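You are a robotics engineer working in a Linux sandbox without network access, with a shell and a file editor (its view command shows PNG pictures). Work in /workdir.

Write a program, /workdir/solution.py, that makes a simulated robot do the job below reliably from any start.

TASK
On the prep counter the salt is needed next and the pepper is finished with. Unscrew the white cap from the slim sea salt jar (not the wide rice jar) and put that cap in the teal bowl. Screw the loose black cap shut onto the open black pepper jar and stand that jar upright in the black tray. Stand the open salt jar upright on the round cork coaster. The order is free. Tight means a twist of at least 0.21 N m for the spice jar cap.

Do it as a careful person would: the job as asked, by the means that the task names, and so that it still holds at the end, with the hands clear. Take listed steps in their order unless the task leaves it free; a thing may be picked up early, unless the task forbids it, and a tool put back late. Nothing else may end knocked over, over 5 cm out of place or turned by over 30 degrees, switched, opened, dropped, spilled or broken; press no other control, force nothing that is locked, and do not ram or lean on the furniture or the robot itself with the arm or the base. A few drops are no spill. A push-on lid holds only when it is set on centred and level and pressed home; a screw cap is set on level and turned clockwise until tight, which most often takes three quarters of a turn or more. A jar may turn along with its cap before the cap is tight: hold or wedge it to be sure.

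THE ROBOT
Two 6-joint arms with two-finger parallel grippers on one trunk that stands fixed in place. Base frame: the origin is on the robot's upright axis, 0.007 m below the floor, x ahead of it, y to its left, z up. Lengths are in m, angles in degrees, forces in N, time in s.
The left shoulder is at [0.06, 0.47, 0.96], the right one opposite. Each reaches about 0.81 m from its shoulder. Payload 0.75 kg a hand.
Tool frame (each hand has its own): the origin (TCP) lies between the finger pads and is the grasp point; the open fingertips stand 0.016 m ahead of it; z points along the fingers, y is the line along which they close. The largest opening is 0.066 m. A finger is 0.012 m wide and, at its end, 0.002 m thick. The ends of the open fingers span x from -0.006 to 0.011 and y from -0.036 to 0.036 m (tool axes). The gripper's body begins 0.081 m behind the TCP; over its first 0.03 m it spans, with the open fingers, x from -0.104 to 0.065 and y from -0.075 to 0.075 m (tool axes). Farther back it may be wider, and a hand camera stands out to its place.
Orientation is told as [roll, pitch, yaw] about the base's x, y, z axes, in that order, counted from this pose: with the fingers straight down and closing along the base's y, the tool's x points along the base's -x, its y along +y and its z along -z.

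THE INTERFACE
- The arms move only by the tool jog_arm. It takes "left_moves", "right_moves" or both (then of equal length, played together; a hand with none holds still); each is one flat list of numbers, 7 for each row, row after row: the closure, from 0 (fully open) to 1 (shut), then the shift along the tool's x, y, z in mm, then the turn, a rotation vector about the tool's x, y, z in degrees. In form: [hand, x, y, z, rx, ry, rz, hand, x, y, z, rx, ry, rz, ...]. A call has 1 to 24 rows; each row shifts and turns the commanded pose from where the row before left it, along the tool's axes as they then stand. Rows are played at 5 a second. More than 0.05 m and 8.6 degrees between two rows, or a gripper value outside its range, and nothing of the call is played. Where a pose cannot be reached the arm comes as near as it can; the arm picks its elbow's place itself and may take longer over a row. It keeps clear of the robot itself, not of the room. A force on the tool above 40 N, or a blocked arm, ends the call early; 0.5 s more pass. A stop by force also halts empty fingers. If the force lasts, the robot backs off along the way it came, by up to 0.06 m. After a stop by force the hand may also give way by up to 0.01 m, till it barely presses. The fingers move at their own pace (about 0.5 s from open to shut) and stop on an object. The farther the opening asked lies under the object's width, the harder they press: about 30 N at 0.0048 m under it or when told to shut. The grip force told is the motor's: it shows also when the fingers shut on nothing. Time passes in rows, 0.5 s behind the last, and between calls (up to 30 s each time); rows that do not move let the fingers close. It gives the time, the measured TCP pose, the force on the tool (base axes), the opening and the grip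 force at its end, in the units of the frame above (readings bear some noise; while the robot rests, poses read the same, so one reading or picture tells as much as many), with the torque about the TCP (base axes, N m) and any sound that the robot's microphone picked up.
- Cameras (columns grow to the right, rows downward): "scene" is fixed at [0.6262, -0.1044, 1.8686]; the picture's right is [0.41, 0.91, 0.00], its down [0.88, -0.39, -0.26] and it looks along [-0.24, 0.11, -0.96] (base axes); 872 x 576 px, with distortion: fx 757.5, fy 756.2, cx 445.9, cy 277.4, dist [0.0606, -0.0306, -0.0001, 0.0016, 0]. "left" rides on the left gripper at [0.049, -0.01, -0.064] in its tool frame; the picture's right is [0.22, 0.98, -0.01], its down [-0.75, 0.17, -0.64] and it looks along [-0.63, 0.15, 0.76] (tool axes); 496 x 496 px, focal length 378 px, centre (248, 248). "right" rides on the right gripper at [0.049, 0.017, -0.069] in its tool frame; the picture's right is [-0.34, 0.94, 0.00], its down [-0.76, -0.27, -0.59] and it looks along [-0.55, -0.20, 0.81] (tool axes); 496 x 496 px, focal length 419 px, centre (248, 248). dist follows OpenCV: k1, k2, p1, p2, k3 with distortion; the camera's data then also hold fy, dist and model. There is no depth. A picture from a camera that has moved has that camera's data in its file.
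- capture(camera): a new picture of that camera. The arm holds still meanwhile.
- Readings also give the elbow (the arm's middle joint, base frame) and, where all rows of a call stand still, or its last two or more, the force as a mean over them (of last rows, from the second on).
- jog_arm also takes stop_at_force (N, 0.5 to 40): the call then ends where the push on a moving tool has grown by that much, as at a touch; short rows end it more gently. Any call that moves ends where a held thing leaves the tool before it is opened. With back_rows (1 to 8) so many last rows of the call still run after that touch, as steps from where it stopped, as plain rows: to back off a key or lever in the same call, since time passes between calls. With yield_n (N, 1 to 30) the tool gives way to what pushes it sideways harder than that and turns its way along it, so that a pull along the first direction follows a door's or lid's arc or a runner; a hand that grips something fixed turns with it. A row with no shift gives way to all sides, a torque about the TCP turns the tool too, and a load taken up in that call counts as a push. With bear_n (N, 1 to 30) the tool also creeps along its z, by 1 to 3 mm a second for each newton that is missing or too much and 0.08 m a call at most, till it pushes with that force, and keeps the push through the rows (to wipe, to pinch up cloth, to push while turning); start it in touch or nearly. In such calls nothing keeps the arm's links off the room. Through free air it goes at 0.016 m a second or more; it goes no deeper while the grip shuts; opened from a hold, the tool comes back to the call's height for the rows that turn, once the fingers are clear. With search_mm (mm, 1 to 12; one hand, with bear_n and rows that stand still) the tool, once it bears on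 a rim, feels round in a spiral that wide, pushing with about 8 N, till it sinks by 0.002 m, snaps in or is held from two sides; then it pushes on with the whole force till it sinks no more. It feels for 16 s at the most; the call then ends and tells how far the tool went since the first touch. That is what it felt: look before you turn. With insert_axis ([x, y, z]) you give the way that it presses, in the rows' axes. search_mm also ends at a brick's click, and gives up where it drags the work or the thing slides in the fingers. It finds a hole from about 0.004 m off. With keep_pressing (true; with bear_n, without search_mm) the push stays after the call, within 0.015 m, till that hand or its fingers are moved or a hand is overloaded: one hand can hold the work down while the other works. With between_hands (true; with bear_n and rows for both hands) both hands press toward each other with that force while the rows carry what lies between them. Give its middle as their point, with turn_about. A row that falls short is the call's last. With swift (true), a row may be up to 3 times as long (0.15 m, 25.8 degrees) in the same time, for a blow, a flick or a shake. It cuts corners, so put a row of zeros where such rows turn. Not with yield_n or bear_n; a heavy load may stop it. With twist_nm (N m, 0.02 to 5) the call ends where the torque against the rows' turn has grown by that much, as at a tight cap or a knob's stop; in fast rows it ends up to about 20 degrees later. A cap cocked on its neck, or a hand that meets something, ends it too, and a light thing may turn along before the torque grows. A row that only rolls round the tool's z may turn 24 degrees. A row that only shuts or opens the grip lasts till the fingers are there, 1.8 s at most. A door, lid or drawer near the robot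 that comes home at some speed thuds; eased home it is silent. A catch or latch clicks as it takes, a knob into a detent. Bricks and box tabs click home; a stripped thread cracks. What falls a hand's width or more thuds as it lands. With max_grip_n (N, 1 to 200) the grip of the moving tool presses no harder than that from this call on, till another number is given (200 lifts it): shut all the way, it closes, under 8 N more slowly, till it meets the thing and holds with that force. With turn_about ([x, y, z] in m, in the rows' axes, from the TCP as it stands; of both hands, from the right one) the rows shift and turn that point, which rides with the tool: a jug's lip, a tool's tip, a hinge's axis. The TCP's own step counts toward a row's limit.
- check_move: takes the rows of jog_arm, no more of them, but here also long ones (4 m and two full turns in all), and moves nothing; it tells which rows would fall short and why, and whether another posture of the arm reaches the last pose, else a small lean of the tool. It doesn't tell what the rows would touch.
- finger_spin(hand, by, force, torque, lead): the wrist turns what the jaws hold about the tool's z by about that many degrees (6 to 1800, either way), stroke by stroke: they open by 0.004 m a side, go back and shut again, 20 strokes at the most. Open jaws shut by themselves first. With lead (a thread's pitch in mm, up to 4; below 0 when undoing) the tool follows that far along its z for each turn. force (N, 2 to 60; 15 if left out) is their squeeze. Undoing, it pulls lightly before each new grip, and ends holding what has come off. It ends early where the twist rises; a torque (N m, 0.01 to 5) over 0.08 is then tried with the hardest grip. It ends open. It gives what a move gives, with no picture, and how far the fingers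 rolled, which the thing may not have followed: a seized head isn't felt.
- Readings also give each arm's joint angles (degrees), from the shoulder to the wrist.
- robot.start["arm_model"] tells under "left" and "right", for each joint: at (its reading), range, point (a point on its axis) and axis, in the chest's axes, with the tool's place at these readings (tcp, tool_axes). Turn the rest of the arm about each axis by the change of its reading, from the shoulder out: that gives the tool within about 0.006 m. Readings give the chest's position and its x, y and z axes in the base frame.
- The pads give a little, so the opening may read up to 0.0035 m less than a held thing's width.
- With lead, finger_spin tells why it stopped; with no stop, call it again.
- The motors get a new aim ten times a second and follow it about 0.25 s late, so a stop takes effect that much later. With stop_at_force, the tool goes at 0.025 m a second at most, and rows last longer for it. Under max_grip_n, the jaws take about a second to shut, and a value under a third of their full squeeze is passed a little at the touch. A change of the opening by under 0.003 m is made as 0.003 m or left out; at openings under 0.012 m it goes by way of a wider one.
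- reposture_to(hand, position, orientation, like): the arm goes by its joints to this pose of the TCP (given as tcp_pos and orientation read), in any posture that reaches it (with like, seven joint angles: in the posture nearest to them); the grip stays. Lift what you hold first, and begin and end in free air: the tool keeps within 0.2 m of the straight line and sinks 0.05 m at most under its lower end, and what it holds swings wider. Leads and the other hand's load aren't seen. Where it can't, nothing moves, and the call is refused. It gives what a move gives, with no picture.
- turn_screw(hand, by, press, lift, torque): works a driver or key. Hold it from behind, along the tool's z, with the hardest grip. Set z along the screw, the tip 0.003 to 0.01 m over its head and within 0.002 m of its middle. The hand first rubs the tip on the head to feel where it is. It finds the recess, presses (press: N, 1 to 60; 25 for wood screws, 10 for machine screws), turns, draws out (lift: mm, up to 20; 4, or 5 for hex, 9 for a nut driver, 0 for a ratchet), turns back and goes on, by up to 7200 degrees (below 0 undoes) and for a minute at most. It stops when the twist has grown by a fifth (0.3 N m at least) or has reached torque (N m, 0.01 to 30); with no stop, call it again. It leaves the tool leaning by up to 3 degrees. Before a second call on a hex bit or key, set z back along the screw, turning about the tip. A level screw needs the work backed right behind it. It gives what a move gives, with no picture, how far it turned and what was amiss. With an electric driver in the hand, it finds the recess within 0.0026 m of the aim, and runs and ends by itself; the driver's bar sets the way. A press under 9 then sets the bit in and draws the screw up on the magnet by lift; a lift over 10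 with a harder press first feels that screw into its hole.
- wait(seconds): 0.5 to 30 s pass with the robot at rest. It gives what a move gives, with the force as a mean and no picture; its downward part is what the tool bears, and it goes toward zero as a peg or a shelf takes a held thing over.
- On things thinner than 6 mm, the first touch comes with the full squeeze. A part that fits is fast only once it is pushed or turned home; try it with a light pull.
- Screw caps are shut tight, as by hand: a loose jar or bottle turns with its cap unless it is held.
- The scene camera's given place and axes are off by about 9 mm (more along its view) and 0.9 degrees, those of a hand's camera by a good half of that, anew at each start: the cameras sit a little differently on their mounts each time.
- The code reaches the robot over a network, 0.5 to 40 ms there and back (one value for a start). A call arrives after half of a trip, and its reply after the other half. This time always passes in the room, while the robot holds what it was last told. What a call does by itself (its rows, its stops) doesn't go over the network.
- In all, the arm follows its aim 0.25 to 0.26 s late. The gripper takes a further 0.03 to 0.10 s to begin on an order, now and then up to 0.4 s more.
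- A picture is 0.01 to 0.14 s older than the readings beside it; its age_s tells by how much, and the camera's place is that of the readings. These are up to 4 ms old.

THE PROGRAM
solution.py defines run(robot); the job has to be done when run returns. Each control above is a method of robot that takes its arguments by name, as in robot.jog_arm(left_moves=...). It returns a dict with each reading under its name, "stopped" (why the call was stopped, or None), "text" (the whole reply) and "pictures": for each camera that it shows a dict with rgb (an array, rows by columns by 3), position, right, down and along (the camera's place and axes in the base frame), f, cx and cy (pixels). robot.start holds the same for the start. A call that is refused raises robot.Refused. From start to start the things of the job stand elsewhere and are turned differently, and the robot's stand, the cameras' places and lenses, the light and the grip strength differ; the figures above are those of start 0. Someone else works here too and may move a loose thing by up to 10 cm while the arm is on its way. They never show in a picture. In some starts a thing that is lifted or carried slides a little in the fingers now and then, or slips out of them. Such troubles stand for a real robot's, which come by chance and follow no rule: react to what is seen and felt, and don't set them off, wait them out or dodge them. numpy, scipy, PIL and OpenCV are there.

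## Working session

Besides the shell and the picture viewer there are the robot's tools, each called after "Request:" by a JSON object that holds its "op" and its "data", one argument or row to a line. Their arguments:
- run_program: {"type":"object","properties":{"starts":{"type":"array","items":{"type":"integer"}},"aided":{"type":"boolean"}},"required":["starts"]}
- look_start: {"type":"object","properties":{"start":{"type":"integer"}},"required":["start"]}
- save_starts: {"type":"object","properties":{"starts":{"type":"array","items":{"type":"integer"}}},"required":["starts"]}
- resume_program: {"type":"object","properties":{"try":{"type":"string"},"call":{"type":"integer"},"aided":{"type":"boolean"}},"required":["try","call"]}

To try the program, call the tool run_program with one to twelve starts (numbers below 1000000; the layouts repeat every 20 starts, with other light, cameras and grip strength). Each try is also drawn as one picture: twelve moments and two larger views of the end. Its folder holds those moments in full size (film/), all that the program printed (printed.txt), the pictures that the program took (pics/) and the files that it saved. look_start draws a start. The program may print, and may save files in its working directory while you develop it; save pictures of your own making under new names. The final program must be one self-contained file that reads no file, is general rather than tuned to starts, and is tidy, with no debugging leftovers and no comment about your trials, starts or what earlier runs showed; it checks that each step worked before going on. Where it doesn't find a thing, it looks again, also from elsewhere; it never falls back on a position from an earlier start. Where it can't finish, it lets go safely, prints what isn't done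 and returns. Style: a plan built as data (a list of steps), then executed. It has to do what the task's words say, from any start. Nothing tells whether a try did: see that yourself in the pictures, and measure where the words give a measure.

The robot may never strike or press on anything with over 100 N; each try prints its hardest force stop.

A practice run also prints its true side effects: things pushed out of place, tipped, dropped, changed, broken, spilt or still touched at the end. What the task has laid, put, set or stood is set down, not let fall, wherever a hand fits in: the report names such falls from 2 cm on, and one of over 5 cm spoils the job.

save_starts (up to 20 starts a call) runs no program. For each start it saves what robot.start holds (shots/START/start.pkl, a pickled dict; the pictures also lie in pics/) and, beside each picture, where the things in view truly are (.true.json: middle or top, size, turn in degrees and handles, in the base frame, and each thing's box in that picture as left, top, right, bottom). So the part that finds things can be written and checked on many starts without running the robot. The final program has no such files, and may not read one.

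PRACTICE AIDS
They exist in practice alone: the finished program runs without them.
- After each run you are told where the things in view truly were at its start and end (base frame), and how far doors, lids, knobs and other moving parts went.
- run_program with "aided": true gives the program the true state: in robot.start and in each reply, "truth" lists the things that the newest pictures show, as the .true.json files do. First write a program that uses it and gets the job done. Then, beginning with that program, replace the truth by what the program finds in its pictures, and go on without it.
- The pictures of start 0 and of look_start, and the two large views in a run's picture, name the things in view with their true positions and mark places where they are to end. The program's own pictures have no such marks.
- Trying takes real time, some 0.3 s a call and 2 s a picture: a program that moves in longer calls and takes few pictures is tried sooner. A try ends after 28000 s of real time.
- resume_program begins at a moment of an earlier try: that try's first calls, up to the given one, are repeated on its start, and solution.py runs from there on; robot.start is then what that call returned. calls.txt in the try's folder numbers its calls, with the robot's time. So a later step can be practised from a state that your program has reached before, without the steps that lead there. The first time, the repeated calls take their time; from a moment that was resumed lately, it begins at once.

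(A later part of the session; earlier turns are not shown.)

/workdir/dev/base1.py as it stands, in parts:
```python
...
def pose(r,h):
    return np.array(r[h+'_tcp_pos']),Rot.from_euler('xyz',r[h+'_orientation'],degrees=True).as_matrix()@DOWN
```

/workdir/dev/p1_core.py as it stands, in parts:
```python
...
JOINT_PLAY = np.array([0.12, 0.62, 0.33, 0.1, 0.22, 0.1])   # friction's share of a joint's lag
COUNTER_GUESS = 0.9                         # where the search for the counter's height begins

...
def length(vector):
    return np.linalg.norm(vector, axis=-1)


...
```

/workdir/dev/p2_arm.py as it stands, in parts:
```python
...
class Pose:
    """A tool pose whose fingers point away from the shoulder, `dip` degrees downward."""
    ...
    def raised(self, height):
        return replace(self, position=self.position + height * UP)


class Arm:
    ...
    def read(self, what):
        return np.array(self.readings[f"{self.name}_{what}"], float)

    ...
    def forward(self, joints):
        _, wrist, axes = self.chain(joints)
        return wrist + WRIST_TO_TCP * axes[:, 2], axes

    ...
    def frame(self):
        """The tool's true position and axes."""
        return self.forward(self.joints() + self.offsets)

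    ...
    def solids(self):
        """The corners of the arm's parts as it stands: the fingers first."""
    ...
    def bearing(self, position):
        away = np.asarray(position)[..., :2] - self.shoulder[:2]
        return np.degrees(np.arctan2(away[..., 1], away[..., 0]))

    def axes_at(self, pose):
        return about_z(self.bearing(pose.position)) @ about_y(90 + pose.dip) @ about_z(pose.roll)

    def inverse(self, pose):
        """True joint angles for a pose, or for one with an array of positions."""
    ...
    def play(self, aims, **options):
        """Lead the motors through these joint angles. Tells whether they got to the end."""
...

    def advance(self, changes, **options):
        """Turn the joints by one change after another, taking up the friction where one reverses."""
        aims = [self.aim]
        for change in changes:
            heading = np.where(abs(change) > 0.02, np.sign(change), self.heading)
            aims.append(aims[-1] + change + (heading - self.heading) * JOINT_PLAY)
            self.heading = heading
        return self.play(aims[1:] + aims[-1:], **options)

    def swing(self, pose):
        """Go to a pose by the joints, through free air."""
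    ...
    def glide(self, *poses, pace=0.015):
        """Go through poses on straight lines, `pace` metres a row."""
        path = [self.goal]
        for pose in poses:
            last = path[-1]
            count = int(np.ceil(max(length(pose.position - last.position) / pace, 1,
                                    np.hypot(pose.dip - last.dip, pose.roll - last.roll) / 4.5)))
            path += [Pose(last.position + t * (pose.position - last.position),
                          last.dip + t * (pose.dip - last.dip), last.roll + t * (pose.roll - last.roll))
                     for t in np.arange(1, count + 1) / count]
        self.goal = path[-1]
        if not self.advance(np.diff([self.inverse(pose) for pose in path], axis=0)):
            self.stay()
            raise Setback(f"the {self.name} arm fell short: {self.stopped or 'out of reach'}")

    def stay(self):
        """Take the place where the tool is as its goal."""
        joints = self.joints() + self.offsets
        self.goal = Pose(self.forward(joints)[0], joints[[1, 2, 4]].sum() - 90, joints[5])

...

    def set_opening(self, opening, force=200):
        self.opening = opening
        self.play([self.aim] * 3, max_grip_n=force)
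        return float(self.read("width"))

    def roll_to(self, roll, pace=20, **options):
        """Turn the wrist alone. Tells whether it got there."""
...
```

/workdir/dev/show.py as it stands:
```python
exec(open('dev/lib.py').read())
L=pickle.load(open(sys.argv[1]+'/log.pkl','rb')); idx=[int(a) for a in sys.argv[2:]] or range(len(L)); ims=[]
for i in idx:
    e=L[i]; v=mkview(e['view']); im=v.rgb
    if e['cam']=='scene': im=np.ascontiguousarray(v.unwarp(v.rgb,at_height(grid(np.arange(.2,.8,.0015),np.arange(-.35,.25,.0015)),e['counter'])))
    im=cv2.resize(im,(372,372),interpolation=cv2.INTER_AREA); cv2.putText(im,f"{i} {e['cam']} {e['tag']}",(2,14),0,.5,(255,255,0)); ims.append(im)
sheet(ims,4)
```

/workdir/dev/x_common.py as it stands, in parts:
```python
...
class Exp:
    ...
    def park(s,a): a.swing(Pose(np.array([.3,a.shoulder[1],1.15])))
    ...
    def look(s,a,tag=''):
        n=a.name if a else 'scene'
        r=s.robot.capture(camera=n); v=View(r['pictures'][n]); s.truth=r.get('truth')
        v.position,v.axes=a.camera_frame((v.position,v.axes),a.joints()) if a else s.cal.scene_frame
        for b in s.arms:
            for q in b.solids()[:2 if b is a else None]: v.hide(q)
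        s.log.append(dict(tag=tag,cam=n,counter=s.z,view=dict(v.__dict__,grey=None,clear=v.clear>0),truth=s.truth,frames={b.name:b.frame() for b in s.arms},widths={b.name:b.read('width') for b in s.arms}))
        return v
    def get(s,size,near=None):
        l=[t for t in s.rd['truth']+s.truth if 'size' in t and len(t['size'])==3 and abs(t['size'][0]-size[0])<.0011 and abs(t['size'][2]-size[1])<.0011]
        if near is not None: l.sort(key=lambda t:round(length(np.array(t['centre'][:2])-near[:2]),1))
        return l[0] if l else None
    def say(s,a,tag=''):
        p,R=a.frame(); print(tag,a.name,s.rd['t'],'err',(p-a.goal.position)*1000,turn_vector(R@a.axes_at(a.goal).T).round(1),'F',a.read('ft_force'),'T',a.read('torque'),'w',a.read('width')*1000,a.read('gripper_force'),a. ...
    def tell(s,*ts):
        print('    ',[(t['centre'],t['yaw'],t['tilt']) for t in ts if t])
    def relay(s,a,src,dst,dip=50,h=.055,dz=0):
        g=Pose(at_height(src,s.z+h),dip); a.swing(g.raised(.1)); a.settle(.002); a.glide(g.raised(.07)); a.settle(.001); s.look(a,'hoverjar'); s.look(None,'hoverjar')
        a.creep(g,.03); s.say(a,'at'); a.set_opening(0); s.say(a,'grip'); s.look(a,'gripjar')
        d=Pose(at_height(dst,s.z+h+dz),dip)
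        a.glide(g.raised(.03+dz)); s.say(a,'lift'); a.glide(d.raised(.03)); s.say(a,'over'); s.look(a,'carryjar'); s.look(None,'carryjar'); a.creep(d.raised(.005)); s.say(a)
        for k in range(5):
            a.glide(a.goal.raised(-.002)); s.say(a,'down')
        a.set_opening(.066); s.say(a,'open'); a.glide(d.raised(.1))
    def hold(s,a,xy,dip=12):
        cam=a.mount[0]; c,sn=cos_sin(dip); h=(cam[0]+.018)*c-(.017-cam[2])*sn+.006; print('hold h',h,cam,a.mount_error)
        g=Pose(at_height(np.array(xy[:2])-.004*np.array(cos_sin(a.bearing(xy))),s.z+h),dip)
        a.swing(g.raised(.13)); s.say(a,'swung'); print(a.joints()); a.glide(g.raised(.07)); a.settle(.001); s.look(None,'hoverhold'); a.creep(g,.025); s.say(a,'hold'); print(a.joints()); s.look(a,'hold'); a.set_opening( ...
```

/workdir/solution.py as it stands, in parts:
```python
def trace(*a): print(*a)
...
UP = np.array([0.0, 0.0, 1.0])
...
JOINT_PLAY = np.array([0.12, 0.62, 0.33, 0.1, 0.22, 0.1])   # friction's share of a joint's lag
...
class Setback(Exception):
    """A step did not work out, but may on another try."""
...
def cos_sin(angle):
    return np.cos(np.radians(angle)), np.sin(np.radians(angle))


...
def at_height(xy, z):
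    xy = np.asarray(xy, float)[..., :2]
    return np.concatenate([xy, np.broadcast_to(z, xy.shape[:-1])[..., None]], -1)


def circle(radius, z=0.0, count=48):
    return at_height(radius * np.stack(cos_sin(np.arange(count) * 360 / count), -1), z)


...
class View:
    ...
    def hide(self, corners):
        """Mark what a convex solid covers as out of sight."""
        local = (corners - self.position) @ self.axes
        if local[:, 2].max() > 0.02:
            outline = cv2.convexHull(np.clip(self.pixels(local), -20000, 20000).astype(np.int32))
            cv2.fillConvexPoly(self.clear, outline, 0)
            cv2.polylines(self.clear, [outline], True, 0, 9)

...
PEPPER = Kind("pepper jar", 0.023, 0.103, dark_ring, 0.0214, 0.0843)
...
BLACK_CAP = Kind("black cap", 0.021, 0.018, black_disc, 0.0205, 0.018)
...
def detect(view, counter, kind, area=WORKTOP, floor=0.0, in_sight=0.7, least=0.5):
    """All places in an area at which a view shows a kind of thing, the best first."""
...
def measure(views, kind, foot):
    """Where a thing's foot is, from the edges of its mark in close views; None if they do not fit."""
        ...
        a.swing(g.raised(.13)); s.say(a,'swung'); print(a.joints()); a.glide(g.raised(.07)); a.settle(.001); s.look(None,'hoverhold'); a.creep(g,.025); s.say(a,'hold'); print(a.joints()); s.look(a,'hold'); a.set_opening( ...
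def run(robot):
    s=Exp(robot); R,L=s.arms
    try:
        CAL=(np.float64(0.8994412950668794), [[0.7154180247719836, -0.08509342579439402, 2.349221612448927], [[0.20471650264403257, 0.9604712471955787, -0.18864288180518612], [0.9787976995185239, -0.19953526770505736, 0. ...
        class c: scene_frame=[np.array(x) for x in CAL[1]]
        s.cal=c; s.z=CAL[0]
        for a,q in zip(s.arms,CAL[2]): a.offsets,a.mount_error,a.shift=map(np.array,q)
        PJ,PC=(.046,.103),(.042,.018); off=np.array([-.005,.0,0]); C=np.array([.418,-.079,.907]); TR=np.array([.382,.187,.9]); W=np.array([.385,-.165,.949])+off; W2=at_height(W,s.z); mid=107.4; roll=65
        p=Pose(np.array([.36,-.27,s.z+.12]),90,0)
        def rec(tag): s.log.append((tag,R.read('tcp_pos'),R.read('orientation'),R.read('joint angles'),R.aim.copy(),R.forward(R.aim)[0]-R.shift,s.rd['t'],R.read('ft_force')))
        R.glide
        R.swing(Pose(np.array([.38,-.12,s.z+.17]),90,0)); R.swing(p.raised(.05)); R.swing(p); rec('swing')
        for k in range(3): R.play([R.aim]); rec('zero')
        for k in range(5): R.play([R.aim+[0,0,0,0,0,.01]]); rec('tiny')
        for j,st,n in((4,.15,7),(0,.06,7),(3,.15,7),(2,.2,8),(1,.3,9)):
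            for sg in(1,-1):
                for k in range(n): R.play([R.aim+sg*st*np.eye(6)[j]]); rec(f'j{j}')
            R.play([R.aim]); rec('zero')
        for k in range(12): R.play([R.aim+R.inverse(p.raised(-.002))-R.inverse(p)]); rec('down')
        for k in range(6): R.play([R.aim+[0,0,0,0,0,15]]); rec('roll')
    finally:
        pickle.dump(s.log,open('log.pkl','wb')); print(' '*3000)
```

View /workdir/view/g.png

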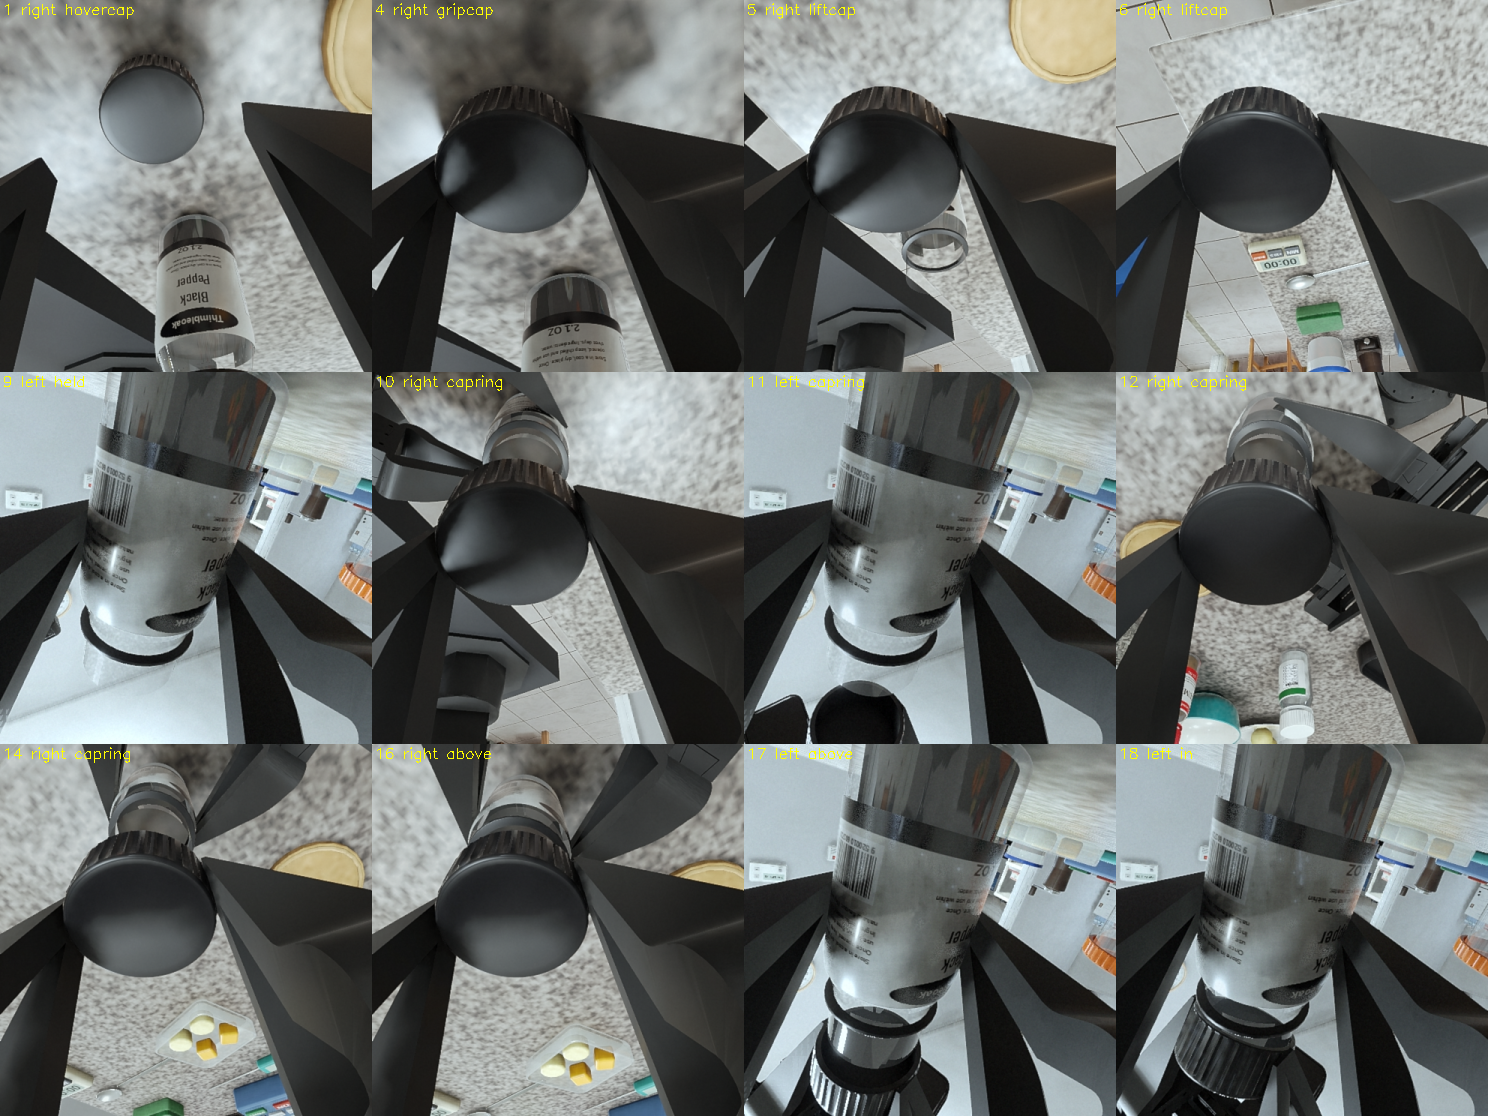

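```bash
cd /workdir && python3 - <<'E'
import re
s=open('dev/p2_arm.py').read()
a=s.index('    def stay(self):'); b=s.index('    def set_opening(')
s=s[:a]+'''    def pose(self):
        """The pose that the tool truly has."""
        joints = self.joints() + self.offsets
        return Pose(self.forward(joints)[0], joints[[1, 2, 4]].sum() - 90, joints[5])

    def descend(self, pose, feel=0.0):
        """Come straight down to a pose in ever shorter steps, each corrected by the readings.

        With `feel`, go on by up to that much. Tells whether something held the tool back.
        """
        now, shortfall, allowed = self.pose(), 0.0, 0.02
        while now.position[2] > pose.position[2] + 0.0007 - feel and shortfall < allowed:
            step = np.clip((now.position[2] - pose.position[2]) / 2.5, 0.0016, 0.02)
            below = now.raised(-step)
            true = Pose(below.position + 0.7 * at_height(pose.position - now.position, 0),
                        now.dip + 0.3 * (pose.dip - now.dip), now.roll)
            if not self.advance([self.inverse(below) - self.inverse(now)], self.inverse(true) - self.inverse(below)):
                self.fall_short()
            now = self.pose()
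            lag = now.position[2] - below.position[2]
            shortfall, allowed = (shortfall + lag, allowed) if lag > step / 2 else (0.0, 0.002)
            trace("   descend", self.name, round(step * 1000, 1), round(lag * 1000, 1), ((now.position - pose.position) * 1000).round(1), round(now.dip - pose.dip, 1), self.read("ft_force"))
        self.goal = replace(pose, position=at_height(pose.position, now.position[2]))
        return shortfall >= allowed

'''+s[b:]
s=s.replace('''    def advance(self, changes, **options):
        """Turn the joints by one change after another, taking up the friction where one reverses."""
        aims = [self.aim]''','''    def advance(self, changes, trim=0.0, **options):
        """Turn the joints by one change after another, taking up the friction where one reverses."""
        aims = [self.aim + trim]''')
s=s.replace('''            self.stay()
            raise Setback(f"the {self.name} arm fell short: {self.stopped or 'out of reach'}")
''','''            self.fall_short()

    def fall_short(self):
        self.goal = self.pose()
        raise Setback(f"the {self.name} arm fell short: {self.stopped or 'out of reach'}")
''')
open('dev/p2_arm.py','w').write(s)

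c=open('dev/x_common.py').read()
a=c.index('    def relay(')
c=c[:a]+'''    def relay(s,a,src,dst,dip=50,h=.055,dz=0):
        g=Pose(at_height(src,s.z+h),dip); a.swing(g.raised(.1)); s.look(None,'hoverjar')
        a.descend(g); s.say(a,'at'); a.set_opening(0); s.say(a,'grip'); s.look(a,'gripjar')
        d=Pose(at_height(dst,s.z+h+dz),dip)
        a.glide(g.raised(.03+dz)); s.say(a,'lift'); a.glide(d.raised(.03)); s.say(a,'over'); s.look(a,'carryjar'); s.look(None,'carryjar'); print(a.descend(d.raised(.003),.012),(a.goal.position-d.position)*1000); s.say(a)
        a.set_opening(.066); s.say(a,'open'); a.glide(d.raised(.1))
    def hold(s,a,xy,dip=12):
        cam=a.mount[0]; c,sn=cos_sin(dip); h=(cam[0]+.018)*c-(.017-cam[2])*sn+.006; print('hold h',h,cam,a.mount_error)
        g=Pose(at_height(np.array(xy[:2])-.004*np.array(cos_sin(a.bearing(xy))),s.z+h),dip)
        a.swing(g.raised(.13)); s.say(a,'swung'); s.look(None,'hoverhold'); a.descend(g); s.say(a,'hold'); s.look(a,'hold'); a.set_opening(0); s.say(a,'held'); s.look(a,'held')
    def usecal(s,CAL):
        class c: scene_frame=[np.array(x) for x in CAL[1]]
        s.cal=c; s.z=CAL[0]
        for a,q in zip(s.arms,CAL[2]): a.offsets,a.mount_error,a.shift=map(np.array,q)
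    def fine(s,kind,p,views):
        p=at_height(p,s.z); d=[detect(v,s.z,kind,np.array([p[:2]-.015,p[:2]+.015]),least=.05,in_sight=.3) for v in views]; print([((k[0].position-p)*1000,k[0].score) for k in d if k])
        q=np.mean([k[0].position for k in d if k and k[0].score>.4] or [p],0)
        for v in views: measure([v],kind,q)
        m=measure(views,kind,q); return q if m is None else m
CAL11=(np.float64(0.8994412950668794), [[0.7154180247719836, -0.08509342579439402, 2.349221612448927], [[0.20471650264403257, 0.9604712471955787, -0.18864288180518612], [0.9787976995185239, -0.19953526770505736, 0.04626813546185348], [0.006798305850809078, -0.19411506961707203, -0.9809552093674403]]], [([0.8317193843475608, -0.17939158043452877, -0.7336497987427797, 0.21944396628634869, -1.6464896053920708, -0.7876198156936567], [-0.0006561970929079339, 0.003967808136863799, 0.0007577238585821822, -0.13213276461916518, -0.30270893101523366, -0.2995587151015278], [-0.00858996342148048, -0.005021279788979001, -0.0007114300703574795]), ([1.4400930681736432, -0.3159981834838971, -0.10901040948020545, -2.8115795840996576, 4.243169590505299, -2.7611880223519223], [0.002169089725193742, 0.0012227968105382942, -0.0038710176328557713, 0.01620460975700738, 0.08917006266543606, 0.014448382695473992], [0.004224085287184004, 0.0004807812830780561, 0.00030568784127239844])])
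PJ,PC,SJ,SC=(.046,.103),(.042,.018),(.042,.093),(.039,.016)
'''
open('dev/x_common.py','w').write(c)
open('dev/x10.py','w').write('''def run(robot):
    s=Exp(robot); R,L=s.arms
    try:
        s.usecal(CAL11)
        off=np.array([-.005,.0,0]); C=np.array([.418,-.079,.907]); W=np.array([.385,-.165,.949])+off; W2=at_height(W,s.z); mid=107.4; roll=155
        R.swing(Pose(at_height(C+off,s.z+.13),90,roll-240)); R.descend(Pose(at_height(C+off,s.z+.075),90,roll-240)); V=[]
        for r in(roll-180,roll-90,roll): R.roll_to(r); V.append(s.look(R,'hovercap'))
        C2=s.fine(BLACK_CAP,C+off,V); print('cap',(C2-C-off)*1000)
        g=Pose(at_height(C2,s.z+.019),90,roll); R.set_opening(.056); R.descend(g); s.say(R,'atcap'); s.look(R,'atcap'); R.set_opening(0); s.say(R,'grip')
        def inhand(v):
            p,A=R.frame(); m=measure([v],BLACK_CAP,p-.019*UP); print('inhand',None if m is None else A.T@(m-p)*1000); return A.T@(m-p)
        p,A=R.frame(); grip=A.T@(C2-p); print('by readings',grip*1000); inhand(s.look(R,'gripcap')); s.tell(s.get(PC,C))
        R.glide(g.raised(.125)); s.say(R,'lifted'); inhand(s.look(R,'liftcap')); s.park(R); inhand(s.look(R,'liftcap'))
        s.hold(L,W2)
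        R.swing(Pose(at_height(W-.05*at_height(cos_sin(R.bearing(W)),0),s.z+.2),90,mid+40)); R.glide(Pose(at_height(W2,s.z+.195),90,mid+40)); R.descend(Pose(at_height(W2,s.z+.17),90,mid+40)); V=[]
        for r in(mid+40,mid-220,mid-130,mid-40):
            R.roll_to(r); v=s.look(R,'capring'); inhand(v); p,A=R.frame(); v.hide(p+A@grip+np.r_[circle(.0215),circle(.0215,.018)]); V.append(v)
        W2=s.fine(PEPPER,W2,V); print('ring',(W2-W)*1000); s.tell(s.get(PJ,W))
        p,A=R.frame(); g=Pose(at_height(W2-A@(grip*[1,0,0]),s.z+.110),90,mid-40); print('G',g.position.tolist())
        for d in((0,0),(1.5,0),(-1.5,0),(0,1.5),(0,-1.5),(0,0)):
            q=Pose(g.position+at_height(d,0)/1000,90,mid-40)
            print('TRY',d,R.descend(q.raised(.014),.02),(R.frame()[0]-g.position)*1000); s.look(L,'in'); inhand(s.look(R,'in')); s.tell(s.get(PJ,W),s.get(PC,W))
            R.glide(q.raised(.04),pace=.005)
    finally:
        pickle.dump(s.log,open('log.pkl','wb')); print(' '*3000)
''')
E
cat dev/p[0-4]_*.py dev/x_common.py dev/x10.py > solution.py; python3 -c "import solution"
```

```text
(no output)
```

Request:
{"op": "resume_program", "data": {
  "try": "010_start11",
  "call": 178,
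  "aided": true
}}

```text
start 11: the program crashed; ended at 248 s after 57 calls; force stops 0; side effects: pepper jar is still touched; pepper jar/cap is still touched; picture: runs/015_start11/film.png
truly, at the start (base frame, m): spice jar middle [0.522, 0.098, 0.944], turned 87.0 degrees; spice jar cap middle [0.522, 0.098, 0.986], turned 87.0 degrees; bowl middle [0.702, 0.124, 0.924], turned -111.0 degrees; spice jar middle [0.443, -0.223, 0.949], turned 151.0 degrees; takeout tray middle [0.382, 0.187, 0.913], turned 102.0 degrees; coaster middle [0.536, -0.111, 0.901], turned 29.0 degrees; spice jar cap middle [0.418, -0.079, 0.907], turned -120.0 degrees; orange half middle [0.604, 0.626, 0.927], turned -37.0 degrees; spice jar cap middle [0.652, 0.021, 0.995], turned -94.0 degrees; rice jar lid middle [0.675, -0.071, 1.003], turned -94.0 degrees; orange half middle [0.657, 0.687, 0.927], turned -37.0 degrees
truly, at the end (base frame, m): spice jar middle [0.522, 0.098, 0.944], turned 87.0 degrees; spice jar cap middle [0.522, 0.098, 0.986], turned 87.0 degrees; bowl middle [0.702, 0.124, 0.924], turned -111.0 degrees; spice jar middle [0.385, -0.165, 0.949], turned 159.0 degrees; takeout tray middle [0.382, 0.187, 0.913], turned 102.0 degrees; coaster middle [0.536, -0.111, 0.901], turned 29.0 degrees; spice jar cap middle [0.385, -0.165, 1.055], turned 143.0 degrees; banana piece middle [0.62, -0.302, 0.911], turned -75.0 degrees; lentil jar middle [0.686, -0.177, 0.953], turned -96.0 degrees; lentil jar lid middle [0.686, -0.177, 1.003], turned -96.0 degrees; rice jar lid middle [0.675, -0.071, 1.003], turned -94.0 degrees; mango piece middle [0.664, -0.29, 0.912], turned -35.0 degrees; berry tray middle [0.648, -0.319, 0.91], turned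 -75.0 degrees; banana piece middle [0.632, -0.348, 0.911], turned -55.0 degrees; spice jar middle [0.652, 0.021, 0.949], turned -94.0 degrees; spice jar cap middle [0.652, 0.021, 0.995], turned -94.0 degrees
truly, parts that move: kitchen timer minute button slides from 0 (shut) to 3 (open) mm: -0 at the start, -0 to -0 on the way, -0 at the end; kitchen timer second button slides from 0 (shut) to 3 (open) mm: -0 at the start, -0 to -0 on the way, -0 at the end; kitchen timer start button slides from 0 (shut) to 3 (open) mm: -0 at the start, -0 to -0 on the way, -0 at the end
                                                                                                                                                                                                                                                                                                                                                                                                                                                                                                                                                                                                                                                                                                                                                                                                                                                                                                                                                                                                                                                                                                                                                                                                                                                                                                                                                                                                                                                                                                                                                                                                                                                                                                                        
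Traceback (most recent call last):
  File "solution.py", line 844, in run
    R.roll_to(r); v=s.look(R,'capring'); inhand(v); p,A=R.frame(); v.hide(p+A@grip+np.r_[circle(.0215),circle(.0215,.018)]); V.append(v)
                                         ~~~~~~^^^
  File "solution.py", line 838, in inhand
    p,A=R.frame(); m=measure([v],BLACK_CAP,p-.019*UP); print('inhand',None if m is None else A.T@(m-p)*1000); return A.T@(m-p)
                                                                                                                          ~^~
TypeError: unsupported operand type(s) for -: 'NoneType' and 'float'
```

```bash
cd /workdir && cut -c1-200 runs/015_start11/printed.txt | head -70
```

```text
   descend right 19.0 -10.2 [ 0.2  0.5 18.3] 2.1 [17.2 19.2  3.7]
   descend right 7.3 -0.4 [ 0.2  0.4 10.6] 1.1 [24.5 26.8  8.5]
   descend right 4.2 0.2 [0.5 0.6 6.5] 1.0 [23.8 26.3  6.8]
   descend right 2.6 -0.3 [ 0.6 -0.1  3.6] 0.7 [23.8 25.2  7.2]
   descend right 1.6 -0.4 [ 0.7 -0.   1.6] 0.6 [24.1 26.8  6.1]
   descend right 1.6 0.6 [ 0.3 -0.5  0.6] 0.0 [23.8 24.5  4.6]
[(array([-0.57,  2.67,  0.  ]), np.float64(0.6927623874977912))]
measure black cap [ 0.36 -2.08  1.23  6.73] 64 72
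measure black cap [ 0.27 -1.22  1.58  8.08] 61 72
measure black cap [ 1.3  -1.1   2.07 10.76] 64 72
measure black cap [ 0.7  -1.67 -0.02 22.44] 186 216
cap [ 0.13  1.   -7.58]
   descend right 20.0 7.5 [ 0.9 -0.3 43.9] -0.7 [17.3 18.4  5.6]
   descend right 17.6 3.4 [ 0.7 -0.1 29.7] -0.9 [5.8 5.1 5.8]
   descend right 11.9 1.2 [ 0.  -0.5 19. ] -0.9 [5.9 3.2 7. ]
   descend right 7.6 0.0 [-0.1  0.4 11.4] -0.5 [4.1 3.8 7.2]
   descend right 4.6 0.2 [0.3 0.4 7. ] -0.5 [4.6 3.5 6.8]
   descend right 2.8 -0.0 [-0.4 -0.2  4.2] -0.2 [ 0.2 -1.5  4.4]
   descend right 1.7 0.0 [-0.4 -0.3  2.5] -0.1 [0.9 1.3 5.1]
   descend right 1.6 0.5 [-0.3  0.   1.5] -0.1 [3.6 3.8 6.2]
   descend right 1.6 -0.1 [-0.1  0.4 -0.2] -0.2 [3.2 3.8 6.5]
atcap right 215.0 err [-0.05  0.36  0.  ] [ 0.1 -0.2 -0.1] F [3.2 3.8 6.5] T [-0.29  0.29  0.02] w 56.0 0.1 None
grip right 216.4 err [-0.26  0.56 -0.1 ] [ 0.1 -0.1 -0.2] F [2.1 2.6 6.2] T [-0.39  0.15 -0.04] w 41.300000000000004 33.2 None
by readings [-0.51  0.4  18.7 ]
measure black cap [-0.16 -0.28  1.7   4.6 ] 46 52
inhand [-0.37 -0.08 17.3 ]
     [([0.417, -0.078, 0.907], -120.0, 0)]
lifted right 219.0 err [-1.01 -1.37 -2.79] [-0.1  0.1 -0.2] F [-13.  -15.4  -5.3] T [ 0.36 -0.2  -0.04] w 41.300000000000004 33.7 None
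measure black cap [0.03 0.13 1.79 4.92] 47 52
inhand [ 0.16  0.01 17.21]
measure black cap [-0.62  0.39  1.55  4.47] 47 50
inhand [ 0.12  0.4  17.46]
hold h 0.0570549703142183 [ 0.05 -0.01 -0.06] [ 0.    0.   -0.    0.02  0.09  0.01]
swung left 224.6 err [  1.27   1.99 -12.02] [1.5 0.6 0.1] F [-5.7 13.9  0.9] T [0.34 0.22 0.09] w 65.8 0.1 None
   descend left 20.0 -0.3 [-3.5 -2.3 97.7] 1.1 [ 1.3 -2.2  6. ]
   descend left 20.0 -0.3 [ 1.2  0.8 77.3] 0.7 [-0.2 -3.5  5.4]
   descend left 20.0 0.2 [-0.8  0.  57.5] 0.5 [ 0.6 -4.4  5.4]
   descend left 20.0 -0.6 [ 0.3  0.1 36.9] 0.4 [ 1.  -3.5  5.5]
   descend left 14.8 0.8 [ 0.1  0.8 22.9] 0.4 [ 1.4 -2.8  4.9]
   descend left 9.2 -0.2 [ 0.8  0.5 13.5] 0.3 [ 2.6 -2.6  5.3]
   descend left 5.4 0.9 [ 0.  -0.3  9. ] 0.1 [ 1.4 -2.2  6.1]
   descend left 3.6 -1.4 [-0.1 -0.1  4.1] 0.2 [ 2.3 -3.5  5.5]
   descend left 1.6 -1.1 [-0.3 -0.3  1.4] 0.3 [-0.1  0.   5.4]
   descend left 1.6 0.4 [-0.1 -0.2  0.2] 0.3 [ 0.  -1.5  5.4]
hold left 234.1 err [-0.14 -0.17  0.  ] [ 0.2  0.2 -0.1] F [ 0.  -1.5  5.4] T [0.46 0.2  0.05] w 65.8 0.0 None
held left 235.5 err [ 0.38 -0.19 -0.06] [-0.3  0.   0.1] F [ 1.1 -1.3  3.4] T [ 0.03  0.01 -0.04] w 43.7 33.3 None
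   descend right 7.7 1.8 [-0.1 -0.6 13.4] 0.7 [11.3 10.6 10. ]
   descend right 5.4 -1.9 [0.7 0.5 6.2] 0.7 [14.2 12.1  9.3]
   descend right 2.5 -1.5 [0.8 0.6 2.1] 0.9 [14.9 13.4  8. ]
   descend right 1.6 -4.5 [ 1.4  1.  -4. ] 0.9 [18.7 17.3  8.7]
measure black cap [-0.43 -0.63  1.54  4.03] 31 42
inhand [-0.48 -0.14 17.47]
measure black cap [-0.47  0.28  0.06  0.06] 10 12
inhand None
                                                                                                                                                                                                        
Traceback (most recent call last):
  File "solution.py", line 844, in run
    R.roll_to(r); v=s.look(R,'capring'); inhand(v); p,A=R.frame(); v.hide(p+A@grip+np.r_[circle(.0215),circle(.0215,.018)]); V.append(v)
                                         ~~~~~~^^^
  File "solution.py", line 838, in inhand
    p,A=R.frame(); m=measure([v],BLACK_CAP,p-.019*UP); print('inhand',None if m is None else A.T@(m-p)*1000); return A.T@(m-p)
                                                                                                                          ~^~
TypeError: unsupported operand type(s) for -: 'NoneType' and 'float'
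```

```bash
cd /workdir && python3 - <<'E'
s=open('dev/p2_arm.py').read()
s=s.replace('''    def advance(self, changes, trim=0.0, **options):
        """Turn the joints by one change after another, taking up the friction where one reverses."""
        aims = [self.aim + trim]''','''    def advance(self, changes, **options):
        """Turn the joints by one change after another, taking up the friction where one reverses."""
        aims = [self.aim]''')
a=s.index('        now, shortfall, allowed = self.pose()'); b=s.index('            shortfall, allowed = (shortfall + lag')
s=s[:a]+'''        now, shortfall, allowed = self.pose(), 0.0, 0.022
        while now.position[2] > pose.position[2] + 0.0007 - feel and shortfall < allowed:
            step = np.clip((now.position[2] - pose.position[2]) / 2.5, 0.0016, 0.025)
            below = Pose(now.position + at_height(0.7 * (pose.position - now.position), -step),
                         now.dip + 0.4 * (pose.dip - now.dip), now.roll)
            change = self.inverse(below) - self.inverse(now)
            self.heading = np.clip(self.heading + change / JOINT_PLAY, -1, 1)
            if not self.play([self.aim + change] * 2):
                self.fall_short()
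            now = self.pose()
            lag = now.position[2] - below.position[2]
'''+s[b:]
open('dev/p2_arm.py','w').write(s)
c=open('dev/x_common.py').read()
c=c.replace('''        for b in s.arms:
            for q in b.solids()[:2 if b is a else None]: v.hide(q)''','''        for b in [a] if a else s.arms:
            for q in b.solids()[:2 if b is a else None]: v.hide(q)''')
open('dev/x_common.py','w').write(c)
c=open('dev/x10.py').read()
c=c.replace("; return A.T@(m-p)","")
open('dev/x10.py','w').write(c)
E
cat dev/p[0-4]_*.py dev/x_common.py dev/x10.py > solution.py; python3 -c "import solution"
```

```text
(no output)
```

Request:
{"op": "resume_program", "data": {
  "try": "010_start11",
  "call": 178,
  "aided": true
}}

```text
start 11: the program ran to its end; ended at 271 s after 89 calls; force stops 0; side effects: pepper jar is still touched; pepper jar/cap is still touched; picture: runs/016_start11/film.png
truly, at the start (base frame, m): spice jar middle [0.522, 0.098, 0.944], turned 87.0 degrees; spice jar cap middle [0.522, 0.098, 0.986], turned 87.0 degrees; bowl middle [0.702, 0.124, 0.924], turned -111.0 degrees; spice jar middle [0.443, -0.223, 0.949], turned 151.0 degrees; takeout tray middle [0.382, 0.187, 0.913], turned 102.0 degrees; coaster middle [0.536, -0.111, 0.901], turned 29.0 degrees; spice jar cap middle [0.418, -0.079, 0.907], turned -120.0 degrees; orange half middle [0.604, 0.626, 0.927], turned -37.0 degrees; spice jar cap middle [0.652, 0.021, 0.995], turned -94.0 degrees; rice jar lid middle [0.675, -0.071, 1.003], turned -94.0 degrees; orange half middle [0.657, 0.687, 0.927], turned -37.0 degrees
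truly, at the end (base frame, m): spice jar middle [0.522, 0.098, 0.944], turned 87.0 degrees; spice jar cap middle [0.522, 0.098, 0.986], turned 87.0 degrees; bowl middle [0.702, 0.124, 0.924], turned -111.0 degrees; spice jar middle [0.387, -0.165, 0.949], turned 160.0 degrees; takeout tray middle [0.382, 0.187, 0.913], turned 102.0 degrees; coaster middle [0.536, -0.111, 0.901], turned 29.0 degrees; spice jar cap middle [0.388, -0.163, 1.018], turned -36.0 degrees; banana piece middle [0.62, -0.302, 0.911], turned -75.0 degrees; lentil jar lid middle [0.686, -0.177, 1.003], turned -96.0 degrees; lentil jar middle [0.686, -0.177, 0.953], turned -96.0 degrees; rice jar lid middle [0.675, -0.071, 1.003], turned -94.0 degrees; mango piece middle [0.664, -0.29, 0.912], turned -35.0 degrees; berry tray middle [0.648, -0.319, 0.91], turned -75.0 degrees; banana piece middle [0.632, -0.348, 0.911], turned -55.0 degrees; spice jar middle [0.652, 0.021, 0.949], turned -94.0 degrees; spice jar cap middle [0.652, 0.021, 0.995], turned -94.0 degrees
truly, parts that move: kitchen timer minute button slides from 0 (shut) to 3 (open) mm: -0 at the start, -0 to -0 on the way, -0 at the end; kitchen timer second button slides from 0 (shut) to 3 (open) mm: -0 at the start, -0 to -0 on the way, -0 at the end; kitchen timer start button slides from 0 (shut) to 3 (open) mm: -0 at the start, -0 to -0 on the way, -0 at the end
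```

```bash
cd /workdir && sed -n '/^held left/,$p' runs/016_start11/printed.txt | cut -c1-160 | grep -v "^measure black" | awk '!/descend/ || $3<1.7' | head -120
```

```text
held left 227.8 err [ 1.4   0.51 -0.73] [-0.3 -0.   0.1] F [-1.1 -0.2  5.9] T [0.44 0.22 0.09] w 43.7 32.9 None
inhand None
inhand None
inhand None
inhand [ 2.13  2.3  18.43]
[(array([1.5, 1.5, 0. ]), np.float64(0.8214541962426993)), (array([4.51, 5.17, 0.  ]), np.float64(0.8478063067829772)), (array([3., 3., 0.]), np.float64(0.88860
measure pepper jar [ 0.95 -0.89 -1.31 -8.49] 36 81
measure pepper jar [-1.3   0.68  0.52  3.04] 25 64
measure pepper jar [ 0.68  0.41 -0.65 -4.38] 20 51
measure pepper jar [  2.05  -2.61  -1.57 -10.93] 24 64
measure pepper jar [  1.1   -0.43  -0.15 -24.85] 83 266
ring [  3.57   3.54 -49.56]
     [([0.387, -0.165, 0.949], 160.0, 0)]
G [0.382882092054326, -0.16115573113185291, 1.0094412950668794]
TRY (0, 0) True [-0.48  0.32 22.74]
inhand None
     [([0.387, -0.165, 0.949], 160.0, 0), ([0.387, -0.162, 1.01], -36.0, 0)]
TRY (1.5, 0) True [ 1.54  0.34 23.23]
inhand [ 2.33  3.29 17.84]
     [([0.387, -0.165, 0.949], 160.0, 0), ([0.389, -0.161, 1.01], -36.0, 1)]
TRY (-1.5, 0) True [ 0.66 -0.28 23.04]
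inhand None
     [([0.387, -0.165, 0.949], 160.0, 0), ([0.389, -0.162, 1.01], -36.0, 1)]
TRY (0, 1.5) True [ 1.66  2.96 22.63]
inhand None
     [([0.387, -0.165, 0.949], 160.0, 0), ([0.389, -0.159, 1.01], -36.0, 0)]
TRY (0, -1.5) True [-0.07  1.15 22.9 ]
inhand None
     [([0.387, -0.165, 0.949], 160.0, 0), ([0.388, -0.161, 1.01], -36.0, 1)]
TRY (0, 0) True [ 1.47 -0.15 22.89]
inhand None
     [([0.387, -0.165, 0.949], 160.0, 0), ([0.389, -0.162, 1.01], -36.0, 0)]
                                                                                                                                                                
```

```bash
cd /workdir && sed -n '1,/^TRY/p' runs/016_start11/printed.txt | cut -c1-140 | grep -v "^measure pep" | grep -v "descend left"| tail -42; python3 dev/show.py runs/016_start11 4 5 6 10 11 13 14 15
```

```text
measure black cap [ 1.42 -1.58  2.05 10.49] 64 72
measure black cap [ 0.76 -2.19 -0.24 26.39] 186 216
cap [ 0.08  1.1  -7.8 ]
   descend right 22.7 1.3 [ 1.2 -0.3 35.4] 0.6 [21.1 21.8  3.5]
   descend right 14.2 -0.3 [ 0.3 -0.2 20.9] 0.5 [21.6 23.4  3.2]
   descend right 8.4 -0.8 [-0.3 -0.1 11.7] 0.1 [17.  18.   0.8]
   descend right 4.7 3.9 [ 0.5  0.8 11. ] -0.2 [18.9 18.8  3.8]
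atcap right 207.5 err [0.5  0.75 0.  ] [ 0.3 -0.1 -0.2] F [18.9 18.8  3.8] T [-0.28  0.29 -0.02] w 56.0 0.0 None
grip right 208.9 err [ 1.01  0.36 -0.  ] [ 0.1 -0.2 -0.1] F [13.9 14.   1.1] T [-0.03  0.11 -0.01] w 41.300000000000004 33.6 None
by readings [-0.75 -0.94 30.23]
measure black cap [ 1.52  1.15 -2.23 -6.2 ] 21 52
inhand None
     [([0.418, -0.079, 0.907], -120.0, 0)]
lifted right 211.3 err [-1.58 -1.63  7.19] [ 0.8 -0.7 -0.1] F [-6.  -7.1 -1.1] T [ 0.28 -0.27  0.02] w 41.300000000000004 33.1 None
measure black cap [2.57 1.25 0.88 2.92] 23 50
inhand [ 1.66  1.95 18.17]
measure black cap [-1.97  1.49 -1.39 -3.68] 31 51
inhand [ 1.41  1.49 20.44]
hold h 0.0570549703142183 [ 0.05 -0.01 -0.06] [ 0.    0.   -0.    0.02  0.09  0.01]
swung left 217.0 err [  1.61   1.37 -13.5 ] [1.6 0.9 0.3] F [-7.1 17.7 -0.1] T [0.35 0.23 0.04] w 65.8 0.2 None
hold left 226.4 err [0.78 0.29 0.  ] [-0.  -0.2 -0.1] F [-0.7 -4.1  5.9] T [0.38 0.24 0.09] w 65.8 0.2 None
held left 227.8 err [ 1.4   0.51 -0.73] [-0.3 -0.   0.1] F [-1.1 -0.2  5.9] T [0.44 0.22 0.09] w 43.7 32.9 None
   descend right 7.7 3.7 [ 0.7  0.4 15.3] 0.5 [4.8 3.2 8.2]
   descend right 6.1 -4.3 [0.9 0.7 4.8] 0.9 [7.6 7.1 8.7]
   descend right 1.9 -5.0 [ 1.5  1.1 -2.1] 1.0 [12.3 11.1  8.4]
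measure black cap [-1.43 -1.07 -1.43 -4.42] 15 57
inhand None
measure black cap [ 0.33 -3.25  1.34  4.15] 20 50
inhand None
measure black cap [ 3.97  0.17 -1.17 -4.04] 20 56
inhand None
measure black cap [-1.33  2.65  0.54  2.03] 28 51
inhand [ 2.13  2.3  18.43]
[(array([1.5, 1.5, 0. ]), np.float64(0.8214541962426993)), (array([4.51, 5.17, 0.  ]), np.float64(0.8478063067829772)), (array([3., 3., 0.])
ring [  3.57   3.54 -49.56]
     [([0.387, -0.165, 0.949], 160.0, 0)]
G [0.382882092054326, -0.16115573113185291, 1.0094412950668794]
   descend right 16.8 -1.0 [ 0.4 -0.9 24.1] 0.9 [15.3 13.   7.4]
   descend right 9.6 -2.4 [ 0.2  0.4 12. ] 0.8 [17.3 14.8  6.5]
   descend right 4.8 1.4 [-0.   0.7  8.6] 0.6 [17.2 14.9  9. ]
   descend right 3.5 3.6 [-0.5  0.3  8.7] -0.2 [16.3 14.7 10.6]
TRY (0, 0) True [-0.48  0.32 22.74]
```

View /workdir/view/g.png

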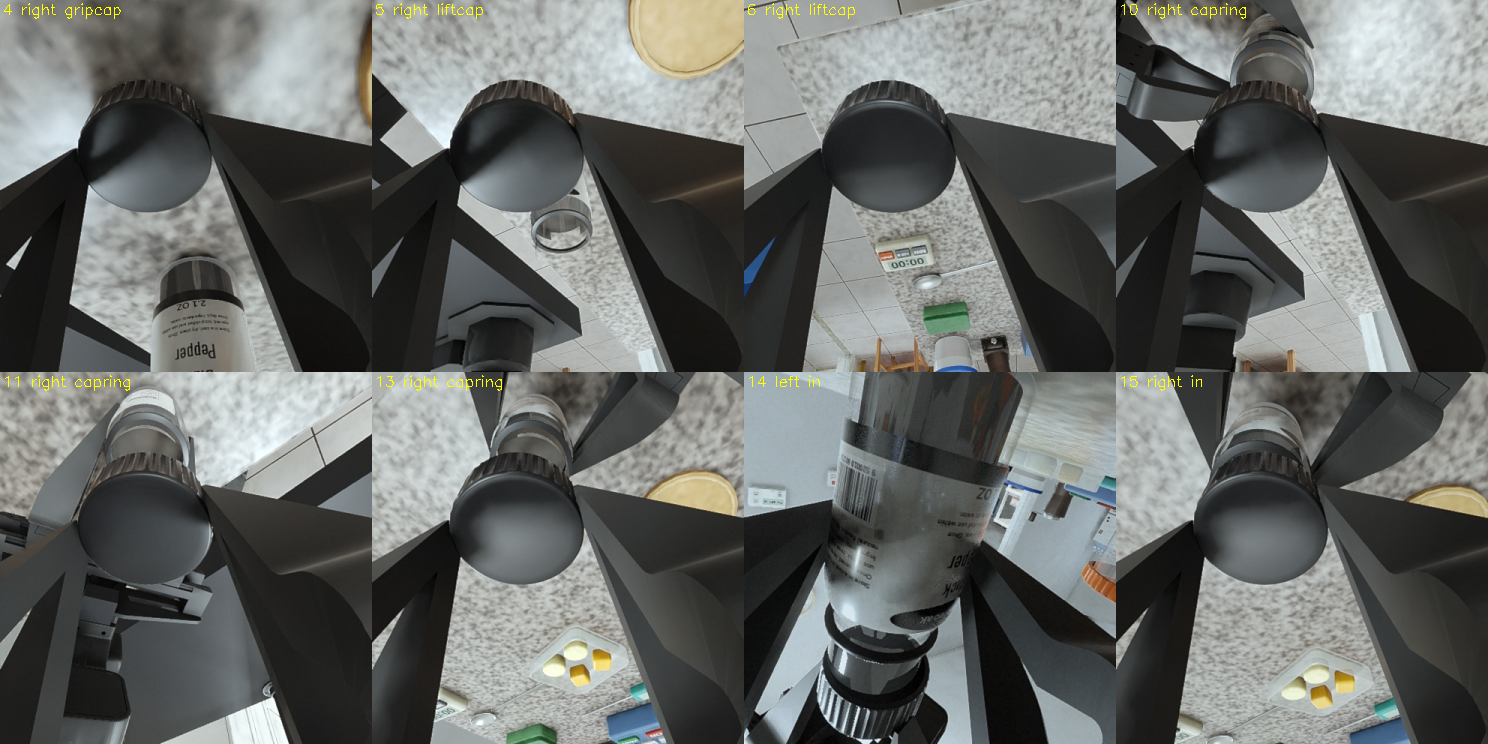

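```bash
cd /workdir && python3 - <<'E'
s=open('dev/p2_arm.py').read()
a=s.index('    def descend('); b=s.index('    def set_opening(')
s=s[:a]+'''    def step_down(self, pose, step):
        """Sink by a step, making for the plumb line of a pose. Tells by how much the tool lagged."""
        now = self.pose()
        joints, miss = self.inverse(now), 0.7 * at_height(pose.position - now.position, 0)
        if step > 0.01:
            change = self.inverse(Pose(now.position + miss, (now.dip + pose.dip) / 2, now.roll).raised(-step)) - joints
        else:
            levers = self.levers(joints)
            change = self.inverse(now.raised(-step)) - joints
            change[NIMBLE_JOINTS] += miss @ levers[:, NIMBLE_JOINTS] / length(levers.T[NIMBLE_JOINTS]) ** 2
        self.heading = np.clip(self.heading + change / JOINT_PLAY, -1, 1)
        if not self.play([self.aim + change] * 2):
            self.fall_short()
        trace("   descend", self.name, round(step * 1000, 1), round((self.frame()[0][2] - now.position[2] + step) * 1000, 1), ((self.frame()[0] - pose.position) * 1000).round(1), round(self.pose().dip - pose.dip, 1), self.read("ft_force"))
        return self.frame()[0][2] - now.position[2] + step

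    def descend(self, pose, feel=0.0):
        """Come straight down to a pose in ever shorter steps, and with `feel` up to that much farther.

        Tells whether something held the tool back.
        """
        shortfall, slack = 0.0, 0.016
        while True:
            above = self.frame()[0][2] - pose.position[2]
            self.goal = pose.raised(above)
            if shortfall > slack + (0.007 if above > 0 else 0.002):
                return True
            if above < 0.0007 - feel:
                return False
            step = np.clip(above / 2.5, 0.0016, 0.025)
            lag = self.step_down(pose, step)
            shortfall, slack = (shortfall + lag, slack) if lag > step / 2 else (0.0, 0.0)

'''+s[b:]
open('dev/p2_arm.py','w').write(s)
s=open('dev/p1_core.py').read()
s=s.replace("COUNTER_GUESS = 0.9 ","NIMBLE_JOINTS = [0, 4]                      # waist and wrist, which follow small changes best\nCOUNTER_GUESS = 0.9 ")
open('dev/p1_core.py','w').write(s)
open('dev/x10.py','w').write('''def run(robot):
    s=Exp(robot); R,L=s.arms
    try:
        s.usecal(CAL11)
        off=np.array([-.005,.0,0]); C=np.array([.418,-.079,.907])+off; W=np.array([.385,-.165,.949])+off; W2=at_height(W,s.z); mid=107.4
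        def inhand(v):
            p,A=R.frame(); m=measure([v],BLACK_CAP,p-.019*UP); print('inhand',None if m is None else A.T@(m-p)*1000)
        def pickcap(C,roll):
            R.swing(Pose(at_height(C,s.z+.13),90,roll-180)); R.descend(Pose(at_height(C,s.z+.075),90,roll-180)); V=[]
            for r in(roll-180,roll): R.roll_to(r); V.append(s.look(R,'hovercap'))
            C2=s.fine(BLACK_CAP,C,V); print('cap',(C2-C)*1000)
            g=Pose(at_height(C2,s.z+.019),90,roll); R.set_opening(.056); R.descend(g); s.say(R,'atcap'); s.look(R,'atcap'); R.set_opening(0); s.say(R,'grip')
            p,A=R.frame(); grip=A.T@(C2-p); print('by readings',grip*1000); inhand(s.look(R,'gripcap')); s.tell(s.get(PC,C))
            R.glide(g.raised(.13)); return grip
        pickcap(C,155); C=np.array([.42,-.33,0]); d=Pose(at_height(C,s.z+.019),90,90); R.glide(d.raised(.13)); print(R.descend(d.raised(.003),.012),R.goal.position-d.position); R.set_opening(.056); R.glide(d.raised(.13))
        s.hold(L,W2)
        R.swing(Pose(at_height(W-.05*at_height(cos_sin(R.bearing(W)),0),s.z+.19),90,mid+50)); R.glide(Pose(at_height(W2,s.z+.18),90,mid+50)); R.descend(Pose(at_height(W2,s.z+.135),90,mid+50)); V=[]
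        for r in(mid+50,mid-220,mid-130,mid-40):
            R.roll_to(r); V.append(s.look(R,'ring'))
        W2=s.fine(PEPPER,W2,V); print('ring',(W2-W)*1000); s.tell(s.get(PJ,W)); print('holder sees'); measure([s.look(L,'ring')],PEPPER,W2)
        R.glide(R.goal.raised(.03)); grip=pickcap(C,90)
        g=Pose(at_height(W2,s.z+.110),90,mid-40); g=Pose(g.position-R.axes_at(g)@(grip*[1,0,0]),90,mid-40); print('G',g.position.tolist()); R.glide(g.raised(.055))
        for d in((0,0),(1.5,0),(-1.5,0),(0,1.5),(0,-1.5),(0,0)):
            R.glide(R.goal.raised(g.position[2]+.055-R.goal.position[2]),pace=.005)
            q=Pose(g.position+at_height(d,0)/1000,90,mid-40)
            print('TRY',d,R.descend(q.raised(.016),.022),(R.frame()[0]-g.position)*1000); s.look(L,'in'); inhand(s.look(R,'in')); s.tell(s.get(PJ,W),s.get(PC,W))
    finally:
        pickle.dump(s.log,open('log.pkl','wb')); print(' '*3000)
''')
E
cat dev/p[0-4]_*.py dev/x_common.py dev/x10.py > solution.py; python3 -c "import solution"
```

```text
(no output)
```

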